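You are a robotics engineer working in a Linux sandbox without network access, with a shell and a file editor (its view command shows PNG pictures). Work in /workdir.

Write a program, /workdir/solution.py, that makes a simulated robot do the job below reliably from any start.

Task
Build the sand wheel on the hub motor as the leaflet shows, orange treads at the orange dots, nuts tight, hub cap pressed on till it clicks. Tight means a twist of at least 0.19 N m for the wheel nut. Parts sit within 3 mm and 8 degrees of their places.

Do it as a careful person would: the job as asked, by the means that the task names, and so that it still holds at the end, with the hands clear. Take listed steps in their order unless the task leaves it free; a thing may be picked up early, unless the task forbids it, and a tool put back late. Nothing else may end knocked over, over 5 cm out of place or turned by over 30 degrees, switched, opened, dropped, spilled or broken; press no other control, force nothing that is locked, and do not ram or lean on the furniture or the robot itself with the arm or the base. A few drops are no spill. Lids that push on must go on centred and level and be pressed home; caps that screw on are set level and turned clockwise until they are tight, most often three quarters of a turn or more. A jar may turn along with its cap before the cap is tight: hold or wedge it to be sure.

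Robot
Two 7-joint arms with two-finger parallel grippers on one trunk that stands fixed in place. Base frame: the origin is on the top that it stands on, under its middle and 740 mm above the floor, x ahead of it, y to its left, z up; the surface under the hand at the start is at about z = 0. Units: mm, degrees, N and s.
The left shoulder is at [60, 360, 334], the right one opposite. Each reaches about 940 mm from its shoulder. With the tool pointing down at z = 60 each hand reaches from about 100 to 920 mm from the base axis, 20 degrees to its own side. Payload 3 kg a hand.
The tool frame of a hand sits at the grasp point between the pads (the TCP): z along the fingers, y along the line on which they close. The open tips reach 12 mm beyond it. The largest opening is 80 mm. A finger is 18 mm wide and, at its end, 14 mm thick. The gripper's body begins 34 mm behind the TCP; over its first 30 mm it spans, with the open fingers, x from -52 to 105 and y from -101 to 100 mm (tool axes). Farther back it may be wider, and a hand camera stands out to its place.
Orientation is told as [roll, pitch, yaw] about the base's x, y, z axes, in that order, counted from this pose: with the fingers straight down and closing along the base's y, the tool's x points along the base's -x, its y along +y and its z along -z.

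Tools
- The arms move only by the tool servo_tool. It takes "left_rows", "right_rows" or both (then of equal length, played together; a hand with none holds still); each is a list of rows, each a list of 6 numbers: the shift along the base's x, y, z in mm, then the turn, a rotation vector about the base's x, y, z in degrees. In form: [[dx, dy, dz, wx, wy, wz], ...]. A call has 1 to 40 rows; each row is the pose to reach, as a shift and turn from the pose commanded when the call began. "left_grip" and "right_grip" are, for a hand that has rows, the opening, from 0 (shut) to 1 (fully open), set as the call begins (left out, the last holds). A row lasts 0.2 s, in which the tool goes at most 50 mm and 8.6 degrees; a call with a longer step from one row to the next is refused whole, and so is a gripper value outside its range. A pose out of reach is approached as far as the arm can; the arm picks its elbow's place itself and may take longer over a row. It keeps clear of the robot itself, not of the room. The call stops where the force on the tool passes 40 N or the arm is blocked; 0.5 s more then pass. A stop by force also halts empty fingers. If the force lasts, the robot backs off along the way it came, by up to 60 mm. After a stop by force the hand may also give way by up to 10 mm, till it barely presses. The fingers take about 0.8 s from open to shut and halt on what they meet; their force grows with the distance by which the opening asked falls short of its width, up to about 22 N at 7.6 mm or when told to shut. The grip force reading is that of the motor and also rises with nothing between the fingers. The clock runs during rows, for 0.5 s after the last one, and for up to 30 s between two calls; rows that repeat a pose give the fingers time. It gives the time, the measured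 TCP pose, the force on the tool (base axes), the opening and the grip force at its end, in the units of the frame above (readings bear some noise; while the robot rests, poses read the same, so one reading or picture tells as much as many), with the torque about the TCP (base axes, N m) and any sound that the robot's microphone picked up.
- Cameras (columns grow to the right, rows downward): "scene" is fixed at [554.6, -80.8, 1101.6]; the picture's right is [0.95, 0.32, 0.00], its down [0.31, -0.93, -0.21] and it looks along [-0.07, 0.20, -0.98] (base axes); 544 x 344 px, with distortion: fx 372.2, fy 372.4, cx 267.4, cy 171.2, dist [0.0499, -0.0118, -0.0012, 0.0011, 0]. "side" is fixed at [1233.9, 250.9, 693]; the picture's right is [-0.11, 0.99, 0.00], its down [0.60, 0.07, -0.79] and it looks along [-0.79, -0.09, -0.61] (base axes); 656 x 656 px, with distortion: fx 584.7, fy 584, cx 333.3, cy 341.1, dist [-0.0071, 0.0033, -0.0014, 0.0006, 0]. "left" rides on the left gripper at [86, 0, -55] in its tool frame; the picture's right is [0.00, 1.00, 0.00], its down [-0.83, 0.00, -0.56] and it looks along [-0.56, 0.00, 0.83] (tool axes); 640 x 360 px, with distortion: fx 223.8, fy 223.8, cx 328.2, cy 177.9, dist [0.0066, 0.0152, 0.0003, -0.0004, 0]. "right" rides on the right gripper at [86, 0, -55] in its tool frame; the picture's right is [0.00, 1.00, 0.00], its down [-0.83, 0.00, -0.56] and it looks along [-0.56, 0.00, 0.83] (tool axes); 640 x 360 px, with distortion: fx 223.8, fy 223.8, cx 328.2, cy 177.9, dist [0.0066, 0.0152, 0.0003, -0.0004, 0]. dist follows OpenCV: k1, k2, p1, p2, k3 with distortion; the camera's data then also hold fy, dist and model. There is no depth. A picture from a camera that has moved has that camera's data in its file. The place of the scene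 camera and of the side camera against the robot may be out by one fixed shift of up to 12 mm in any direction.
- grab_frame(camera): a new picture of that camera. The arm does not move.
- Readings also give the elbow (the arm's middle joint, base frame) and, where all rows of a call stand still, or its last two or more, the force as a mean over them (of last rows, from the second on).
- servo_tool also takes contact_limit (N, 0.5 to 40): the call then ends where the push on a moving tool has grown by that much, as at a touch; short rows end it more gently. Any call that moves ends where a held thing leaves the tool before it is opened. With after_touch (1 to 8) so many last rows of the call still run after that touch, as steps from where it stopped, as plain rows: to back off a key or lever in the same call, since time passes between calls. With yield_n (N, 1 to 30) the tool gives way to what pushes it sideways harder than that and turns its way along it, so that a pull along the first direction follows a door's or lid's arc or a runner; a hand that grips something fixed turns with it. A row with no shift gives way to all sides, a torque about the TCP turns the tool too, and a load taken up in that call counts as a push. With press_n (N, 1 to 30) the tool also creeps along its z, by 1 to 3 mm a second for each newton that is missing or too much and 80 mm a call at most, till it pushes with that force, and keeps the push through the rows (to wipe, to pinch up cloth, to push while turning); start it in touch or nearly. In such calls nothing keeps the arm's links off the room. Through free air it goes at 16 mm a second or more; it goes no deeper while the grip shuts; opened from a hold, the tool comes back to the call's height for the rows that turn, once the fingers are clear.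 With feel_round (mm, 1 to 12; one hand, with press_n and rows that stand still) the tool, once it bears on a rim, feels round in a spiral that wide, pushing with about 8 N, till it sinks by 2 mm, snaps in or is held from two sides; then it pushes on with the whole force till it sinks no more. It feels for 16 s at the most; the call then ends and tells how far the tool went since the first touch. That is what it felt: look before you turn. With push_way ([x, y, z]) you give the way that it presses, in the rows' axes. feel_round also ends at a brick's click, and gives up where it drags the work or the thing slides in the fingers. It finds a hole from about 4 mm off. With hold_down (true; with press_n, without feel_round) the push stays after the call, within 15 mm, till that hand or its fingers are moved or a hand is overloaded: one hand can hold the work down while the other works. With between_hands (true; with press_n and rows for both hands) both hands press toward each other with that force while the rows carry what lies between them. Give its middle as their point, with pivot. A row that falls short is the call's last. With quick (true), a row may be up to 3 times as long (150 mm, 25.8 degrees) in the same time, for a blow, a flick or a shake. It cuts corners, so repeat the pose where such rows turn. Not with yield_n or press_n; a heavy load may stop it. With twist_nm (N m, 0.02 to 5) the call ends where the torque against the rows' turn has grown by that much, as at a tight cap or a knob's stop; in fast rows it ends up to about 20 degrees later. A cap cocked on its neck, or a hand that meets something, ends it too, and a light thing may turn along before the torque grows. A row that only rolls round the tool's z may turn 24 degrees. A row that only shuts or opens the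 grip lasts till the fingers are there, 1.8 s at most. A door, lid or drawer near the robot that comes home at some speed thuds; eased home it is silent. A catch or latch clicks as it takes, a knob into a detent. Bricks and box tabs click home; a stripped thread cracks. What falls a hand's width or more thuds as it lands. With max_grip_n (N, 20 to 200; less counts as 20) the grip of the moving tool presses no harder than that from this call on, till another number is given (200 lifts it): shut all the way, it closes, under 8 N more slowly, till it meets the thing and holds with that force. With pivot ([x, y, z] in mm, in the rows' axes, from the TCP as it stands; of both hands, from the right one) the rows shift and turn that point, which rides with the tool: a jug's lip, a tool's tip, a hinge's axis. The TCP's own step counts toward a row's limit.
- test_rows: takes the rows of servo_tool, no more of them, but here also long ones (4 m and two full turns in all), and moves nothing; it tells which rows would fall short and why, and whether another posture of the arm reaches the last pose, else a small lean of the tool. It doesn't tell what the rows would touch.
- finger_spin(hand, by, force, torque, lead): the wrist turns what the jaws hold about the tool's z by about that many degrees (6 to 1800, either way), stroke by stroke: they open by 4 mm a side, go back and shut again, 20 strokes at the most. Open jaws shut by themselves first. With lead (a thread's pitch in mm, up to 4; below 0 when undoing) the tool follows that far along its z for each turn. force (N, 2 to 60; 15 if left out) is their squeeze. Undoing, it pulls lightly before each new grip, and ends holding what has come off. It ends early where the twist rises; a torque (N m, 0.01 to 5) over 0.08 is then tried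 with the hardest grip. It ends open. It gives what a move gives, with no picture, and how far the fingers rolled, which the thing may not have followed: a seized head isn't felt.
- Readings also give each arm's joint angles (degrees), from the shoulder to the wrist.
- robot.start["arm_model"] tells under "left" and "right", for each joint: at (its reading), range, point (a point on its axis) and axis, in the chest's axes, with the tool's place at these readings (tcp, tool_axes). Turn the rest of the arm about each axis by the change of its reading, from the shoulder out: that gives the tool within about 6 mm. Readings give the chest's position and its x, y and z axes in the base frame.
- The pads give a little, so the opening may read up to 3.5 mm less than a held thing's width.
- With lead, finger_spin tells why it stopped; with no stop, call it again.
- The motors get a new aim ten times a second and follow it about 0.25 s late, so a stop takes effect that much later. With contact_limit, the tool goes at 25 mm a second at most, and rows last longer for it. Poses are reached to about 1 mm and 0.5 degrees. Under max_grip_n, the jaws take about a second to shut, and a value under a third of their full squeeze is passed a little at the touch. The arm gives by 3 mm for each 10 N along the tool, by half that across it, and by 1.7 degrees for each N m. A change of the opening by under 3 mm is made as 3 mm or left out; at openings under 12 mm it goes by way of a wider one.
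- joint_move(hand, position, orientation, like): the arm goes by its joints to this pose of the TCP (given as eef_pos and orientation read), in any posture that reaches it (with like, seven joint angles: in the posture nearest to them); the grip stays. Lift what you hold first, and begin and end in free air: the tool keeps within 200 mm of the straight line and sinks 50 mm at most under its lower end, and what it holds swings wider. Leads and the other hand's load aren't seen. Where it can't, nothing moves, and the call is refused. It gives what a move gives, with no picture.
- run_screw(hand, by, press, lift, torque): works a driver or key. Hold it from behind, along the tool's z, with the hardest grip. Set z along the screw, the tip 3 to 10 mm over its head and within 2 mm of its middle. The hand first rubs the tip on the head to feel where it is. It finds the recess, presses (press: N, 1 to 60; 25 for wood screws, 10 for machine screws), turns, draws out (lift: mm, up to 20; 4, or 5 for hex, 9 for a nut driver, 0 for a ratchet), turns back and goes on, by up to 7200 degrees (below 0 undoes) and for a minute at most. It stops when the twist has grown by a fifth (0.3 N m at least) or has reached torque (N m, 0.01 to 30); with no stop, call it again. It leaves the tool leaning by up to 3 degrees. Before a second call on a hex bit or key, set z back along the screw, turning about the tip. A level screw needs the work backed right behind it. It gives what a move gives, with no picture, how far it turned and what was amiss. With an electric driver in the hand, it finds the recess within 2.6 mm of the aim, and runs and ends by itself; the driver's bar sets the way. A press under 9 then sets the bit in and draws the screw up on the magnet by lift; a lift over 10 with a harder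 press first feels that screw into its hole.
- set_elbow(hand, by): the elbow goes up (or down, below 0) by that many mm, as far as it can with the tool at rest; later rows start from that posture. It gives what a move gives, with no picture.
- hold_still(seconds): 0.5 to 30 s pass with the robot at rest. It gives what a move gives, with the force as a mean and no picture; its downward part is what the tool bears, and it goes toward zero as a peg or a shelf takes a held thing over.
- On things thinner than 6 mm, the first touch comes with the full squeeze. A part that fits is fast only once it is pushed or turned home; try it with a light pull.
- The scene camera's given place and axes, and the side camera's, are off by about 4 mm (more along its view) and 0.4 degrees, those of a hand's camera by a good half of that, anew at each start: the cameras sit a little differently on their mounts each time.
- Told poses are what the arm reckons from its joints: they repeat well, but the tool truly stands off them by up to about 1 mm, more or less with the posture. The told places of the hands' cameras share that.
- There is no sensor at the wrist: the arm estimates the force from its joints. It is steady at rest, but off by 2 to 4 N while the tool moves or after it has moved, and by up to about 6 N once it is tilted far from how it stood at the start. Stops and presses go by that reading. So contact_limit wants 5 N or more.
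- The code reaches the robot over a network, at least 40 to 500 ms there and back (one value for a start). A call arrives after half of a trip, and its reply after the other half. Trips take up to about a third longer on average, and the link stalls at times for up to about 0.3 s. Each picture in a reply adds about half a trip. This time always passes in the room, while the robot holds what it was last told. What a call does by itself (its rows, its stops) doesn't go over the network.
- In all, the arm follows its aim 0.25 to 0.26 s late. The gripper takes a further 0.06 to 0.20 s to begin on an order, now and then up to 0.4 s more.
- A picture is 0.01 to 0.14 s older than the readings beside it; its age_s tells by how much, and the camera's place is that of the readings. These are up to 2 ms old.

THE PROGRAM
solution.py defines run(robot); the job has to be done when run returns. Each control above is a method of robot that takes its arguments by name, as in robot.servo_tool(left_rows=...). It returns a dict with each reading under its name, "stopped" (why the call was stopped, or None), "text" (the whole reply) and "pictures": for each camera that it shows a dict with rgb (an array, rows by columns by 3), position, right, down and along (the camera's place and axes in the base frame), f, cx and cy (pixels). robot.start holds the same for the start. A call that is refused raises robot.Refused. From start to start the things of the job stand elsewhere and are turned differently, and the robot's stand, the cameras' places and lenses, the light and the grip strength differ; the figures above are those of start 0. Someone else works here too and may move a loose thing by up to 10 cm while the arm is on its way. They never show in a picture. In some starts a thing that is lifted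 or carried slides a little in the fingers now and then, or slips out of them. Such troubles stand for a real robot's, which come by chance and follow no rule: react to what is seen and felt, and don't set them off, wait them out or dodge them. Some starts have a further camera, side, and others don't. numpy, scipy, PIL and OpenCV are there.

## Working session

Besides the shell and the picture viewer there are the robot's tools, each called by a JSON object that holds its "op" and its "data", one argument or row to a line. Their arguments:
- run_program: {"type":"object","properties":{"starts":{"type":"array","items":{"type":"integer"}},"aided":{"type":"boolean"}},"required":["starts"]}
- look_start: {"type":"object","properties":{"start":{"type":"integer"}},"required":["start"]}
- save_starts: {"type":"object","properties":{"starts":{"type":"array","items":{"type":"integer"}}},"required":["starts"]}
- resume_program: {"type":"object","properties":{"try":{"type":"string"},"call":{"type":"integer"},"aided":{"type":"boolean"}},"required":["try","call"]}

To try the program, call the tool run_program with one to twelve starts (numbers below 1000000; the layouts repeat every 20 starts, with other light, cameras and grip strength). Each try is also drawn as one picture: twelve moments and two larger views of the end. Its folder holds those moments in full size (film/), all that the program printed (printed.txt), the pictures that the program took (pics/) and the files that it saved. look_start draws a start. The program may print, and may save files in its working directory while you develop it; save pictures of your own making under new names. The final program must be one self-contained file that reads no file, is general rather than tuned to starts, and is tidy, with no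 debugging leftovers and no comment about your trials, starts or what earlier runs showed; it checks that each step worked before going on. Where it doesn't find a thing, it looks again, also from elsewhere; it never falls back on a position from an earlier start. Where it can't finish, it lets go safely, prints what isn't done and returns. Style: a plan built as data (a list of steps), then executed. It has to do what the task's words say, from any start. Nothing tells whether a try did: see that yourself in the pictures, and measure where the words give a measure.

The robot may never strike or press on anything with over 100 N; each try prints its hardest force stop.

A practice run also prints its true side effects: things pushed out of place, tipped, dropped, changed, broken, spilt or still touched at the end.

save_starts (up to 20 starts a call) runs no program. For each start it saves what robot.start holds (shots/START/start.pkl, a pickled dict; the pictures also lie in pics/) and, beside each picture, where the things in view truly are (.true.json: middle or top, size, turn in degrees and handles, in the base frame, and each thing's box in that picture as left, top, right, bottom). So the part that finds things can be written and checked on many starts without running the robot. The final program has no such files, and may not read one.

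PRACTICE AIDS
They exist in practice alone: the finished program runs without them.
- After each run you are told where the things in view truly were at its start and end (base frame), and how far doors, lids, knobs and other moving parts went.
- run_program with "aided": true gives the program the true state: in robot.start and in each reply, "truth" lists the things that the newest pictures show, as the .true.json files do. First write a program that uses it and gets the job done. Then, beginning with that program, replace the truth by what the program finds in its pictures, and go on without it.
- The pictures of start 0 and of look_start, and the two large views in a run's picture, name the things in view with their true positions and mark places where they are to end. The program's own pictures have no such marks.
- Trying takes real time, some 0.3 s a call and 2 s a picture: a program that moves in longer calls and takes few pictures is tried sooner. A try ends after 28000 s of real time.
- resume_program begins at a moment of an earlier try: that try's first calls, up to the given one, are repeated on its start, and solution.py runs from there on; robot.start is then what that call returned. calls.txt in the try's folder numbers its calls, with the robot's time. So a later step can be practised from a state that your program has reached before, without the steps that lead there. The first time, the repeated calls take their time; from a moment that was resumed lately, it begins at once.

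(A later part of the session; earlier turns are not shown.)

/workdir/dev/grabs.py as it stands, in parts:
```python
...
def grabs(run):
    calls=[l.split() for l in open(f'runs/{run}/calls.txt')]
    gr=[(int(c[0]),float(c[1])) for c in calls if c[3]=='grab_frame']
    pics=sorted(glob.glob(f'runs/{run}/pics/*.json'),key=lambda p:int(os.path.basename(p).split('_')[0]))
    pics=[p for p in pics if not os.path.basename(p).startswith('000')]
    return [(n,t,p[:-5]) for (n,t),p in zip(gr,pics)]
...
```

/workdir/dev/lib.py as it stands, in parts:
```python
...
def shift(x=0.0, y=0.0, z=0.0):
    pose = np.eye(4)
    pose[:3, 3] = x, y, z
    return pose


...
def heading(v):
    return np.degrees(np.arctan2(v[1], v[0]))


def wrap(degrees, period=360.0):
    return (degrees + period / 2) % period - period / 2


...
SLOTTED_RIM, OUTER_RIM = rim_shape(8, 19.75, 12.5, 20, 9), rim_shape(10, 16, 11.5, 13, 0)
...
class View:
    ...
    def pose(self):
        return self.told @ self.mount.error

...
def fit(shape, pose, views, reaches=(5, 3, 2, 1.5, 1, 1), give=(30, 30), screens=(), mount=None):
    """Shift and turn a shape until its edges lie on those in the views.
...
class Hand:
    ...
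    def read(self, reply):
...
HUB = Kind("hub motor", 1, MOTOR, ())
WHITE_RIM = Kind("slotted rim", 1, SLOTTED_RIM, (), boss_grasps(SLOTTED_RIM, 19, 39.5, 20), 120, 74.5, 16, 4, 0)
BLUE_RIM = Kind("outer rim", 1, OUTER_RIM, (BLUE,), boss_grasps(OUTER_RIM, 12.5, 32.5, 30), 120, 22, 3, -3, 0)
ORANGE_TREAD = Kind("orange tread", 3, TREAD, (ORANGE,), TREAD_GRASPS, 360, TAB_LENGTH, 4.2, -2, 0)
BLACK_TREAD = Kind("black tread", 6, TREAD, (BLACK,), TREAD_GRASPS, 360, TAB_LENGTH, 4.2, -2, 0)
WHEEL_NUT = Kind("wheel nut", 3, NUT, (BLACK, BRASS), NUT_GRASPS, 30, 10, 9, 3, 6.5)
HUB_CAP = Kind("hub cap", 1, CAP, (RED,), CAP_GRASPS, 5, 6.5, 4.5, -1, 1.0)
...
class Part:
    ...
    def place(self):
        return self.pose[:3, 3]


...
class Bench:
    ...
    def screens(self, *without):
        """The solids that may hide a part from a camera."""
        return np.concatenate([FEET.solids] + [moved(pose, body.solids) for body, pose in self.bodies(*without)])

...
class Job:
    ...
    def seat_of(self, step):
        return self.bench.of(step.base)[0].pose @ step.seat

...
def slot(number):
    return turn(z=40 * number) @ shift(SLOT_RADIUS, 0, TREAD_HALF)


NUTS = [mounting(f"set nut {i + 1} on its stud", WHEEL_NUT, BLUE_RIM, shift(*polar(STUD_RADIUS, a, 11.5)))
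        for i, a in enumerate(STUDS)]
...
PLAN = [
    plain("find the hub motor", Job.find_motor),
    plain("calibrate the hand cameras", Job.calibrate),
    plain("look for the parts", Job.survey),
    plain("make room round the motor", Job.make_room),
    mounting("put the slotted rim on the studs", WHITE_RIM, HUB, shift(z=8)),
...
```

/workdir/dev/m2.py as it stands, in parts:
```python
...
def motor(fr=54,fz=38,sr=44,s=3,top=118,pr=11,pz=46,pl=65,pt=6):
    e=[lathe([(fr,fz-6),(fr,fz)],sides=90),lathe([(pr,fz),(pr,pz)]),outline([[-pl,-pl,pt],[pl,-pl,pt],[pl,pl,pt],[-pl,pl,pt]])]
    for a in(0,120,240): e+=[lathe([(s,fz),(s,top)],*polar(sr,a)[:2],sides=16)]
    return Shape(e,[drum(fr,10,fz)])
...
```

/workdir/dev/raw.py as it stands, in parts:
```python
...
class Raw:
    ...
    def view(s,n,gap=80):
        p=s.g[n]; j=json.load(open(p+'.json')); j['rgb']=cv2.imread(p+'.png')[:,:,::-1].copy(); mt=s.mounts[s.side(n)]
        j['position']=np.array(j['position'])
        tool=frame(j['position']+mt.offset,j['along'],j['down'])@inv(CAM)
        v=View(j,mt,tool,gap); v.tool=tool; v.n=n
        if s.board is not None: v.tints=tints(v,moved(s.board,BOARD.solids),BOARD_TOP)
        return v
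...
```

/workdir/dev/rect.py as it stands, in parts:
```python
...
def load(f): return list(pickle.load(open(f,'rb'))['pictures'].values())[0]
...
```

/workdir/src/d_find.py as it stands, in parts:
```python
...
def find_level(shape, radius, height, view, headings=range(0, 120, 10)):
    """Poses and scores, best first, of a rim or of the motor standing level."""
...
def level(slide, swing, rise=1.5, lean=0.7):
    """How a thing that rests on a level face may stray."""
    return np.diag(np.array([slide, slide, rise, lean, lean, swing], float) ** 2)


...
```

```bash
cd /workdir; cat > /tmp/y.py <<'E'
import glob,re,json,sys,numpy as np
sys.path.insert(0,'/workdir/dev'); from grabs import grabs
for d in sorted(glob.glob('/workdir/runs/0[345]*_start1*')):
    run=d.split('/')[-1]
    if run[:3] not in('036','047','048','052'): continue
    calls=[l.split() for l in open(d+'/calls.txt')]; sp=[int(c[0]) for c in calls if c[3]=='finger_spin']
    first=[n for i,n in enumerate(sp) if i==0 or n-sp[i-1]>22]; G=grabs(run); out=[]
    for n in first:
        g=[x for x in G if x[0]<n][-3]; j=json.load(open(g[2]+'.json')); z=0.827*np.array(j['along'])-0.562*np.array(j['down'])
        out.append(round(np.degrees(np.arccos(-z[2]))))
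    pr=[];cur=None
    for l in open(d+'/printed.txt'):
        if l.startswith('set nut'): pr.append(l[8]+':')
        if 'nut stopped' in l: pr[-1]+=l.split()[4]+','
    print(run,out,[p for p in pr if len(p)>2])
E
python3 /tmp/y.py
```

```text
036_start108 [1, 1, 1] []
036_start109 [1, 1, 1, 1] []
036_start110 [2, 1, 1] ['2:10,']
036_start111 [2, 2, 5] []
036_start112 [1, 1, 14] []
036_start113 [1, 2, 2] []
036_start114 [1, 1, 1] []
036_start115 [1, 16, 16] []
036_start116 [1, 1, 1] []
036_start117 [1, 2, 13] []
036_start118 [1, 1, 15] []
036_start119 [1, 1, 4] []
047_start100 [1, 1, 1] []
047_start101 [1, 1, 15] []
047_start102 [1, 1, 1] ['3:10,']
047_start103 [1, 2, 1] ['3:11,']
047_start104 [1, 1, 3] []
047_start105 [1, 1, 1] []
047_start106 [2, 1, 1] []
047_start107 [1, 1, 1] []
047_start129 [1, 1, 1] []
047_start130 [1, 1, 2] ['1:9,']
047_start135 [1, 1, 1] ['1:9,', '2:10,']
047_start138 [2, 1, 20] []
048_start128 [2, 2, 2] []
048_start131 [1, 2, 3] []
048_start132 [1, 1, 18] []
048_start133 [1, 1, 1] []
048_start134 [3] []
048_start136 [1, 2, 1] ['3:10,']
048_start137 [1, 1, 12] ['3:10,']
048_start139 [1, 1, 3] ['2:9,']
052_start148 [1, 1, 1] []
052_start149 [2, 1, 1] []
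052_start150 [2, 1, 2] []
052_start151 [1, 1, 1] []
052_start152 [2, 1, 16] ['2:10,']
052_start153 [1, 1, 2] []
052_start154 [] []
052_start155 [1, 1, 1] ['2:9,10,9,']
052_start156 [2, 2, 2] []
052_start157 [1, 1, 1] ['3:9,9,']
052_start158 [1, 1] ['1:9,', '2:10,', '3:10,10,11,10,']
052_start159 [1, 3, 5] []
```

```bash
cd /workdir; grep -h -A1 -B1 -i "feel\|felt\|two sides\|spiral" runs/0*/log.txt | cut -c1-260 | head -50; grep -rn -i "feel" runs/0*/printed.txt | cut -c1-400 | head
```

```text
 229   419    anchor [ 0.6  0.4 -0.7  0.1  0.  -0.1]
 232   427    STOP servo_tool stopped in row 2 (right hand): it sank and bears again, or is held from two sides; the commanded pose is now the measured one
 233   428    let go at [-1.1 -0.8  2.7 -0.1  0.3 -0.5] F [0.4, -1.8, 2.0]
--
 337   556    anchor [-0.5 -0.6 -0.5  0.   0.   0. ]
 340   568    STOP servo_tool stopped in row 2 (right hand): it sank and bears again, or is held from two sides; the commanded pose is now the measured one
 341   570 the black tread stopped 6 mm over its seat [cpu 149 real 987]
--
 211   350    anchor [ 0.1 -1.3 -0.  -0.   0.  -0.3]
 214   363    STOP servo_tool stopped in row 2 (left hand): it sank and bears again, or is held from two sides; the commanded pose is now the measured one
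 215   364    let go at [-3.4  1.6  3.1 -0.9  0.3  0.5] F [1.1, 1.4, 0.6]
--
 405   697    anchor [ 0.2  0.2  0.2  0.   0.1 -0. ]
 408   707    STOP servo_tool stopped in row 2 (right hand): it sank and bears again, or is held from two sides; the commanded pose is now the measured one
 409   708    let go at [-1.3 -0.3  6.   0.   0.1 -0.1] F [0.4, -0.4, 1.4]
--
 259   430    anchor [ 0.2  1.2  0.   0.2 -0.1 -0.2]
 262   437    STOP servo_tool stopped in row 2 (right hand): it sank and bears again, or is held from two sides; the commanded pose is now the measured one
 263   439    let go at [-1.3 -1.2  2.4 -0.2 -0.5  0.1] F [0.4, -2.7, 0.9]
--
 360   598    anchor [-0.4  0.1  0.   0.   0.  -0. ]
 363   604    STOP servo_tool stopped in row 2 (right hand): it sank and bears again, or is held from two sides; the commanded pose is now the measured one
 364   606    let go at [ 0.1 -2.1  2.1 -0.3 -0.1 -0.3] F [1.0, -0.7, -1.1]
--
 215   353    anchor [ 0.6 -0.4  0.2  0.1 -0.1  0.2]
 218   358    STOP servo_tool stopped in row 2 (left hand): it sank and bears again, or is held from two sides; the commanded pose is now the measured one
 219   359    let go at [0.2 0.4 2.1 0.7 1.1 0.5] F [0.3, -0.1, 1.9]
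--
 260   515    anchor [ 0.2  0.4 -0.  -0.  -0.  -0.3]
 263   523    STOP servo_tool stopped in row 2 (right hand): it sank and bears again, or is held from two sides; the commanded pose is now the measured one
 264   525    let go at [-1.5 -1.6  3.  -0.2  0.2 -0.3] F [1.5, 0.8, 3.0]
--
 245   436    anchor [ 0.3  0.3 -0.   0.1  0.  -0.1]
 248   443    STOP servo_tool stopped in row 2 (right hand): it sank and bears again, or is held from two sides; the commanded pose is now the measured one
 249   445    let go at [-0.7 -1.3  2.9 -0.3 -0.1 -0.2] F [-0.8, -0.8, 1.3]
--
 382   624    anchor [ 0.6  0.2 -0.1  0.   0.  -0.1]
 385   630    STOP servo_tool stopped in row 2 (right hand): it sank and bears again, or is held from two sides; the commanded pose is now the measured one
 386   631    let go at [-0.2 -1.   2.4 -0.1 -0.3 -0.2] F [0.6, -0.3, 1.6]
--
 459   749    anchor [-0.4  0.1  0.2  0.  -0.   0.1]
 462   755    STOP servo_tool stopped in row 2 (right hand): it sank and bears again, or is held from two sides; the commanded pose is now the measured one
 463   757    let go at [ 1.9  0.3  2.2  0.9 -0.5  0.1] F [-1.9, -0.1, 1.2]
--
 211   317    anchor [ 0.  -0.2 -0.3  0.  -0.1 -0.2]
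 214   327    STOP servo_tool stopped in row 2 (right hand): it sank and bears again, or is held from two sides; the commanded pose is now the measured one
 215   328    let go at [-1.7 -3.2  2.8  0.1 -0.1 -1.2] F [-1.8, -0.5, 2.6]
--
 410   656    anchor [-0.2 -0.2 -0.   0.  -0.   0.1]
 413   661    STOP servo_tool stopped in row 2 (right hand): it sank and bears again, or is held from two sides; the commanded pose is now the measured one
```

```bash
cd /workdir; grep -h "STOP servo_tool" runs/0*/log.txt | sed -E 's/^ *[0-9]+ +[0-9]+ +//; s/[0-9]+/N/g; s/(left|right)/X/' | cut -c1-170 | sort | uniq -c | sort -rn | head -20; for r in 028_start75 028_start77 028_start78 031_start83 031_start85 031_start97 028_start67 031_start87; do echo == $r; grep -A7 "nut stopped" runs/$r/log.txt | cut -c1-170 | grep -v anchor | head -7; done
```

```text
     38 STOP servo_tool stopped in row N (X hand): it sank and bears again, or is held from two sides; the commanded pose is now the measured one
     18 STOP servo_tool stopped in row N (X hand): the torque grew by the amount asked; the commanded pose is now the measured one
     18 STOP servo_tool stopped in row N (X hand): the held thing left the tool; the commanded pose is now the measured one
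      3 STOP servo_tool stopped in row N (X hand): the arm was blocked (forearm on something outside); the commanded pose is now the measured one
      2 STOP servo_tool stopped in row N (X hand): the force on the tool passed its limit at N N (the readings are from after the stop); the commanded pose is now the measured on
      1 STOP servo_tool stopped in row N (X hand): the arm was blocked (arm near the robot's body); the commanded pose is now the measured one
== 028_start75
 615  1361 the wheel nut stopped 12 mm over its seat [cpu 143 real 2223]
 618  1363    see rH wheel nut 0.44 n1 d[-0.3  0.   0.1 -0.8  0.5 -0.1] terr [-0.6 -1.4  1.8] tilt 1/2
 621  1374    STOP servo_tool stopped in row 2 (right hand): it sank and bears again, or is held from two sides; the commanded pose is now the measured one
 622  1376    let go at [-0.6  0.4  9.   0.5 -0.7 -0.8] F [0.4, -0.3, -1.3]
 625  1379    see r  wheel nut 0.36 n1 d[ 0.1 -0.2  1.1 -1.3 -0.6 -0.1] terr [-0.2  0.7 -0.2] tilt 2/0
 625  1379 screw nut 3 down [cpu 143 real 2268]
 628  1382    see r  wheel nut 0.41 n1 d[-0.1 -1.2  1.3  2.5  1.4 -0. ] terr [-0.2 -0.5  1.1] tilt 1/0
== 028_start77
 546  1388 the wheel nut stopped 11 mm over its seat [cpu 172 real 2289]
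 549  1390    see rH wheel nut 0.46 n1 d[-0.1  0.1 -0.3 -0.4  0.5 -0.1] terr [ 0.7 -2.4  1.5] tilt 1/0
 552  1398    STOP servo_tool stopped in row 2 (right hand): it sank and bears again, or is held from two sides; the commanded pose is now the measured one
 553  1399    let go at [ 0.3 -1.3  8.5 -0.4  0.1 -0. ] F [1.3, 0.1, -1.0]
 556  1402    see r  wheel nut 0.59 n1 d[-0.7  1.2  0.6 -1.1  1.1 -0.1] terr [-0.1  0.5  0.1] tilt 2/0
 556  1402 screw nut 3 down [cpu 173 real 2319]
 559  1405    see r  wheel nut 0.40 n1 d[-0.  -1.4  0.7  1.3 -0.9 -0.1] terr [-0.2 -0.9  0.8] tilt 0/0
== 028_start78
 603  1246 the wheel nut stopped 12 mm over its seat [cpu 155 real 2062]
 606  1248    see rH wheel nut 0.50 n1 d[ 0.2 -0.3  0.   0.3  0.6 -0.1] terr [ 0.1 -2.4  1.5] tilt 1/1
 609  1256    STOP servo_tool stopped in row 2 (right hand): it sank and bears again, or is held from two sides; the commanded pose is now the measured one
 610  1257    let go at [ 0.3 -1.6  8.5 -0.2  1.  -0.2] F [2.4, -1.7, 0.0]
 613  1260    see r  wheel nut 0.56 n1 d[-0.7  0.8  0.5 -0.2  0.7 -0.1] terr [-0.3  0.4 -0.5] tilt 1/0
 613  1260 screw nut 3 down [cpu 155 real 2099]
 616  1263    see r  wheel nut 0.36 n1 d[-0.1 -0.8  0.7  1.  -0.  -0.1] terr [-0.4 -0.4  0.2] tilt 1/0
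== 031_start83
 602  1498 the wheel nut stopped 9 mm over its seat [cpu 162 real 3292]
 605  1501    see rH wheel nut 0.58 n1 d[-0.6 -0.2 -0.3 -2.3  4.  -0.1] terr [-1.4 -0.3  1.7] tilt 4/6
 608  1512    STOP servo_tool stopped in row 2 (right hand): it sank and bears again, or is held from two sides; the commanded pose is now the measured one
 609  1513    let go at [-1.6 -1.7  7.6 -0.1  0.1 -0.1] F [0.7, -0.7, -1.7]
 612  1517    see r  wheel nut 0.58 n1 d[-0.4 -1.4  2.3  1.5 -3.3 -0. ] terr [0.  0.2 1.9] tilt 4/0
 612  1517 screw nut 3 down [cpu 163 real 3351]
 615  1520    see r  wheel nut 0.46 n1 d[ 0.4 -1.2 -0.2 -0.3  3.9  0.1] terr [ 0.5 -1.   1.7] tilt 1/0
== 031_start85
 526  1463 the wheel nut stopped 10 mm over its seat [cpu 167 real 3259]
 529  1466    see rH wheel nut 0.42 n1 d[-0.2 -0.4  0.4  0.4  0.3 -0.1] terr [-0.5 -1.   1.5] tilt 1/1
 532  1474    STOP servo_tool stopped in row 2 (right hand): it sank and bears again, or is held from two sides; the commanded pose is now the measured one
 533  1476    let go at [-0.7 -1.4  8.3  0.4  0.  -0. ] F [0.9, 3.2, -2.5]
 536  1480    see r  wheel nut 0.42 n1 d[-1.  -1.   2.4  0.8 -0.1 -0.1] terr [-0.7 -0.6  2.1] tilt 1/0
 536  1480 screw nut 3 down [cpu 168 real 3314]
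 539  1484    see r  wheel nut 0.37 n1 d[ 0.4  0.2 -1.4 -0.6 -0.2 -0.1] terr [-0.3 -0.4  0.7] tilt 0/0
== 031_start97
 492  1265 the wheel nut stopped 9 mm over its seat [cpu 177 real 2631]
 495  1267    see rH wheel nut 0.47 n1 d[-0.   0.  -0.5 -1.1  1.9 -0. ] terr [ 2.3 -0.5  1.2] tilt 3/0
 498  1276    STOP servo_tool stopped in row 2 (right hand): it sank and bears again, or is held from two sides; the commanded pose is now the measured one
 499  1278    let go at [ 1.2 -0.3  8.9 -0.5  0.   0.1] F [-0.5, 2.2, 0.3]
 502  1282    see r  wheel nut 0.53 n1 d[-1.6 -0.4 -0.5 -0.1  1.2 -0.1] terr [-0.7 -0.8 -1.3] tilt 1/0
 502  1282 screw nut 3 down [cpu 177 real 2678]
 505  1286    see r  wheel nut 0.37 n1 d[ 0.9 -0.3  2.3 -0.1 -0.1 -0.1] terr [ 0.1 -1.1  1. ] tilt 1/0
== 028_start67
 642  1586 the wheel nut stopped 10 mm over its seat [cpu 155 real 2722]
 645  1588    see rH wheel nut 0.58 n1 d[ 0.2  0.1 -0.   0.1  0.2 -0.1] terr [0.6 0.6 0.4] tilt 0/1
 648  1593    let go at [-0.1 -0.1  7.3  0.4  0.1 -0.1] F [-1.7, -0.3, 0.7]
 651  1597    see r  wheel nut 0.56 n1 d[ 0.1 -0.8  1.7 -0.4  1.2 -0.1] terr [0.5 0.2 0.9] tilt 1/0
 651  1597 screw nut 3 down [cpu 155 real 2738]
 654  1599    see r  wheel nut 0.43 n1 d[-0.1  0.2 -0.2  0.9 -0.2 -0.1] terr [0.4 0.4 0.7] tilt 1/0
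 658  1657    finger_spin 780.0 None
== 031_start87
 567  1140 the wheel nut stopped 10 mm over its seat [cpu 174 real 2381]
 570  1143    see rH wheel nut 0.65 n1 d[ 0.1 -0.3 -0.3  0.3  0.4 -0.1] terr [ 0.  -0.7 -0.3] tilt 0/0
 573  1148    let go at [-0.1 -0.3  7.5 -0.2  0.1 -0.2] F [-1.1, 1.6, 0.4]
 576  1151    see r  wheel nut 0.53 n1 d[ 0.  -0.7  2.1  2.4 -0.4 -0.1] terr [ 0.4 -0.8  1.1] tilt 2/0
 576  1151 screw nut 2 down [cpu 175 real 2403]
 579  1153    see r  wheel nut 0.46 n1 d[-0.5 -0.4  0.1 -1.2  0.8 -0. ] terr [-0.1 -1.2  1.2] tilt 1/0
 583  1210    finger_spin 780.0 None
```

```bash
cd /workdir; grep -n "def find_level" -B1 -A40 src/d_find.py; grep -n "^def fit" -A62 src/c_view.py; grep -n "^def level" -A6 src/c_view.py; grep -n "SURE\b.*=" src/*.py | head -3
```

```text
66-
67:def find_level(shape, radius, height, view, headings=range(0, 120, 10)):
68-    """Poses and scores, best first, of a rim or of the motor standing level."""
69-    found = []
70-    for middle in find_discs(view, radius, height):
71-        guesses = [fit(shape, shift(*middle) @ turn(z=a), [view], (4, 2, 1), level(4, 5)) for a in headings]
72-        found.append(fit(shape, max(guesses, key=lambda guess: guess[1])[0], [view], give=level(4, 5, 4)))
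73-    return sorted(found, key=lambda guess: -guess[1])
74-
75-
76-def level(slide, swing, rise=1.5, lean=0.7):
77-    """How a thing that rests on a level face may stray."""
78-    return np.diag(np.array([slide, slide, rise, lean, lean, swing], float) ** 2)
79-
80-
81-class Hull:
82-    """The cells of a box of space that show in each tint from wherever they are seen."""
83-
84-    def __init__(self, views, low, high, taken):
85-        self.low = np.array(low, float)
86-        form = np.ceil((np.array(high) - self.low) / CELL).astype(int)
87-        self.cells = np.moveaxis(np.indices(form, np.float32), 0, -1) * np.float32(CELL) + np.float32(low)
88-        self.shares = np.zeros((*form, 4), np.float16)
89-        for first in range(0, form[0], 20):
90-            self.shares[first:first + 20] = self.vote(views, self.cells[first:first + 20])
91-        self.fill(ROUNDS[-1][0])
92-        self.drop(taken)
93-        self.shares[~self.filled] = 0
94-
95-    @staticmethod
96-    def vote(views, cells):
97-        """Each cell's share of each tint, over the views that show it; near ones count more."""
98-        votes, weight = np.zeros((*cells.shape[:3], 4)), np.zeros(cells.shape[:3])
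99-        count = np.zeros(cells.shape[:3], int)
100-        for view in views:
101-            uv = view.project(cells)
102-            shown = view.inside(uv)
103-            shown[shown] = sample(view.clear, uv[shown]) > 0.5
104-            near = 1e4 / np.sum((cells[shown] - view.eye) ** 2, 1)
105-            votes[shown] += near[:, None] * sample(view.tints, uv[shown])[:, :BLUE] / 255
106-            weight[shown] += near
107-            count += shown
106:def fit(shape, pose, views, reaches=(5, 3, 2, 1.5, 1, 1), give=(30, 30), screens=(), mount=None):
107-    """Shift and turn a shape until its edges lie on those in the views.
108-
109-    give holds how far (mm, degrees) it is expected to stray, as two numbers or as a covariance.
110-    With mount, the seat of the views' camera is fitted along with it.
111-    Returns the pose and the share of its edges that were found there."""
112-    start = pose
113-    spread = np.diag(np.repeat(give, 3) ** 2.0) if np.ndim(give) == 1 else give
114-    stiff = np.linalg.inv(block_diag(spread, np.diag(np.repeat((2.5, 0.3) if mount else (1e-4, 1e-4), 3) ** 2)))
115-    for reach in reaches:
116-        slopes, offsets, weights = [], [], []
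117-        for view in views:
118-            points, normals, offset, plain = view.match(shape, pose, reach, screens)
119-            local, own = view.slopes(points, normals)
120-            pull = own @ view.pose[:3, :3].T
121-            slopes.append(np.c_[pull, np.radians(np.cross(points - pose[:3, 3], pull)),
122-                                -own, -np.radians(np.cross(local, own))])
123-            offsets.append(offset)
124-            weights.append(plain ** 2)
125-        slope, offset, weight = (np.concatenate(x) for x in (slopes, offsets, weights))
126-        strayed = np.r_[between(start, pose), between(np.eye(4), mount.error if mount else np.eye(4))]
127-        step = np.zeros(12)
128-        for _ in range(3):
129-            trust = 0.3 * weight / (1 + ((offset - slope @ step) / (0.5 * reach)) ** 2) / reach ** 2
130-            step = np.linalg.solve(slope.T * trust @ slope + stiff, slope.T * trust @ offset - stiff @ strayed)
131-        pose = stepped(pose, step[:6])
132-        if mount:
133-            mount.error = stepped(mount.error, step[6:])
134-    found = np.sqrt(weight) * np.exp(-0.5 * ((offset - slope @ step) / 0.8) ** 2)
135-    return pose, found.sum() / (len(found) + 10)
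src/d_find.py:7:SURE, PLAIN = 0.3, 0.42     # the scores from which a fitted part is believed, and is beyond doubt
```

```bash
cd /workdir; sed -n 40,66p src/d_find.py; cat > dev/s158.py <<'E'
exec(open('/workdir/dev/raw.py').read())
import time
R=Raw('052_start158'); rim=R.motor@shift(z=8)
st=pickle.load(open('/workdir/shots/158/start.pkl','rb'))
class Rb: start=st
j=Job(Rb); b=j.bench; b.board=R.board
for h in j.hands: h.pose=h.aim=h.home
idx={s.words:s for s in PLAN}
b.parts=[Part(HUB,R.motor,'fixed'),Part(WHITE_RIM,rim,idx['put the slotted rim on the studs'])]
for n in range(9):
    k='black' if n%3 else 'orange'; b.parts.append(Part(BLACK_TREAD if n%3 else ORANGE_TREAD,rim@slot(n),idx[f"put {'a' if n%3 else 'an'} {k} tread in slot {n+1}"]))
outer=Part(BLUE_RIM,R.motor@shift(z=63.2),idx['put the outer rim on']); b.parts.append(outer)
b.parts+=[Part(WHEEL_NUT,j.seat_of(s),s) for s in NUTS[:2]]
b.parts+=[Part(HUB_CAP,p) for k,p in pickle.load(open('/workdir/dev/lay18.pkl','rb')) if k=='hub cap']
E
cat > /tmp/x.py <<'E'
exec(open('/workdir/dev/s158.py').read())
print(R.motor[:3,3],heading(R.motor[:3,0]),[j.seat_of(s)[:3,3] for s in NUTS])
for ns in([825],[828],[834],[841],[847],[858,861,864,867],[870,873,876,879,883,886],[898,901,905,908,912,915],[927,930,933,936,940,943]):
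    V=[R.view(n) for n in ns]
    p,s=fit(OUTER_RIM,outer.pose,V,give=level(5,4),screens=b.screens(outer)); print(ns,'fit',p[:3,3],round(heading(p[:3,0]),1),round(s,2))
    if len(ns)>1:
      for v in V:
        t=time.time(); f=find_level(OUTER_RIM,82,outer.place[2],v); print('   ',v.n,[(p[:3,3].round(1).tolist(),round(wrap(heading(p[:3,0])-heading(outer.pose[:3,0]),120)),round(s,2)) for p,s in f[:2]],round(time.time()-t,1))
E
time python3 /tmp/x.py
```

```text
    r, g, b = np.moveaxis(view.rgb / board_grey(view, board, top) + 0.02, 2, 0)
    warm, yellow, bright = np.log(r / g), np.log(g / b), np.maximum(r, np.maximum(g, b))
    orange = ramp(warm, 0.27, 0.4) * ramp(yellow / np.maximum(warm, 0.1), 0.55, 0.8)
    red = ramp(warm, 0.45, 0.7) * ramp(yellow / np.maximum(warm, 0.1), 0.7, 0.5)
    black = ramp(bright, 0.75, 0.55) * ramp(np.abs(r - g), 0.12, 0.07) * ramp(np.abs(g - b), 0.2, 0.12)
    brass = ramp(yellow, 0.35, 0.55) * ramp(warm, 0.45, 0.3) * ramp(warm, -0.2, -0.08)
    blue = ramp(warm + yellow, -0.15, -0.35)
    return (255 * np.dstack([orange, black, red, brass, blue])).astype(np.uint8)


def find_discs(view, radius, height, most=4):
    """The likeliest middles of level discs of this size."""
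    xs, ys = np.arange(0, 1000, 2.0), np.arange(-300, 400, 2.0)
    uv = view.project(np.stack([*np.meshgrid(xs, ys), np.full((len(ys), len(xs)), height)], -1))
    flat = sample(view.rgb, uv)
    dx, dy = cv2.Sobel(flat, cv2.CV_32F, 1, 0), cv2.Sobel(flat, cv2.CV_32F, 0, 1)
    norm = ((dx * dx + dy * dy).sum(2) + 3000) / np.maximum(view.inside(uv), 1e-6)
    span = np.arange(-radius // 2 - 5, radius // 2 + 6) * 2.0
    x, y = np.meshgrid(span, span)
    ring, twice = np.exp(-0.5 * ((np.hypot(x, y) - radius) / 2.5) ** 2), 2 * np.arctan2(y, x)
    votes = (cv2.filter2D((dx * dx - dy * dy).sum(2) / norm, -1, ring * np.cos(twice))
             + cv2.filter2D(2 * (dx * dy).sum(2) / norm, -1, ring * np.sin(twice)))
    rows, columns = np.nonzero(votes == ndimage.maximum_filter(votes, 15))
    best = np.argsort(-votes[rows, columns])[:most]
    return np.c_[xs[columns[best]], ys[rows[best]], np.full(len(best), height)]


[449.8   9.7  56.9] 89.97449900695457 [array([449.8,  53.7, 131.6]), array([411.7, -12.2, 131.6]), array([487.9, -12.3, 131.6])]
[825] fit [450.5  10.4 119.8] 89.5 0.53
[828] fit [450.9  10.7 119.8] 89.4 0.51
[834] fit [450.4  10.8 119.7] 89.3 0.52
[841] fit [450.4  11.1 119.7] 89.6 0.52
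[847] fit [450.8  11.3 119.8] 89.2 0.52
[858, 861, 864, 867] fit [448.8   8.8 120.4] 90.9 0.14
    858 [([450.9, 30.1, 119.3], 5, np.float64(0.54)), ([408.3, -246.7, 120.4], 49, np.float64(0.22))] 0.5
    861 [([450.8, 30.5, 119.6], 5, np.float64(0.6)), ([729.2, 119.1, 121.4], -27, np.float64(0.24))] 0.4
    864 [([451.2, 30.3, 119.4], 5, np.float64(0.6)), ([720.9, 38.4, 120.4], 40, np.float64(0.27))] 0.4
    867 [([450.8, 30.6, 119.3], 5, np.float64(0.57)), ([406.7, 390.8, 117.7], -59, np.float64(0.26))] 0.4
[870, 873, 876, 879, 883, 886] fit [449.7   9.6 120.2] 90.3 0.16
    870 [([450.6, 29.8, 119.5], 5, np.float64(0.48)), ([419.9, 29.7, 120.6], 51, np.float64(0.21))] 0.5
    873 [([450.9, 30.1, 119.6], 5, np.float64(0.56)), ([404.2, -237.0, 120.3], 31, np.float64(0.24))] 0.5
    876 [([451.8, 29.7, 119.7], 4, np.float64(0.49)), ([427.7, 77.6, 121.1], -42, np.float64(0.2))] 0.4
    879 [([451.2, 30.3, 119.2], 6, np.float64(0.6)), ([882.0, 74.8, 120.1], 52, np.float64(0.3))] 0.4
    883 [([450.7, 30.5, 119.4], 6, np.float64(0.49)), ([330.8, 272.8, 120.4], -40, np.float64(0.23))] 0.5
    886 [([451.1, 30.2, 119.1], 5, np.float64(0.58)), ([274.1, 361.2, 119.8], 40, np.float64(0.28))] 0.4
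[898, 901, 905, 908, 912, 915] fit [449.7  10.2 120.3] 90.5 0.14
    898 [([438.9, 70.5, 119.3], 4, np.float64(0.49)), ([398.0, 39.6, 119.3], 53, np.float64(0.23))] 0.4
    901 [([439.3, 71.0, 119.3], 4, np.float64(0.6)), ([674.5, -262.2, 119.7], 10, np.float64(0.27))] 0.4
    905 [([439.8, 70.7, 119.6], 4, np.float64(0.49)), ([769.7, 15.3, 117.4], 29, np.float64(0.21))] 0.4
    908 [([439.4, 71.0, 119.5], 5, np.float64(0.61)), ([722.6, 66.3, 119.3], 43, np.float64(0.32))] 0.4
    912 [([440.1, 70.0, 119.7], 5, np.float64(0.46)), ([330.6, 278.5, 121.6], -39, np.float64(0.23))] 0.5
    915 [([439.2, 71.1, 119.2], 5, np.float64(0.59)), ([260.9, 376.1, 121.0], 50, np.float64(0.23))] 0.4
[927, 930, 933, 936, 940, 943] fit [448.7   8.1 119.4] 88.5 0.15
    927 [([480.0, 65.5, 119.1], 12, np.float64(0.48)), ([450.8, 78.1, 117.1], -18, np.float64(0.19))] 0.5
    930 [([480.6, 65.6, 119.4], 11, np.float64(0.56)), ([406.0, -240.6, 119.4], -20, np.float64(0.25))] 0.4
    933 [([481.0, 65.9, 119.7], 11, np.float64(0.5)), ([787.7, 248.3, 120.0], -20, np.float64(0.21))] 0.5
    936 [([480.6, 66.1, 119.6], 11, np.float64(0.6)), ([892.5, 69.6, 120.7], -30, np.float64(0.32))] 0.4
    940 [([479.7, 66.2, 119.3], 11, np.float64(0.48)), ([339.0, 274.8, 119.2], -31, np.float64(0.22))] 0.4
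    943 [([480.1, 66.0, 119.0], 11, np.float64(0.58)), ([301.1, 343.9, 119.6], -20, np.float64(0.19))] 0.3
real	0m16.168s
user	0m16.163s
sys	0m0.148s
```

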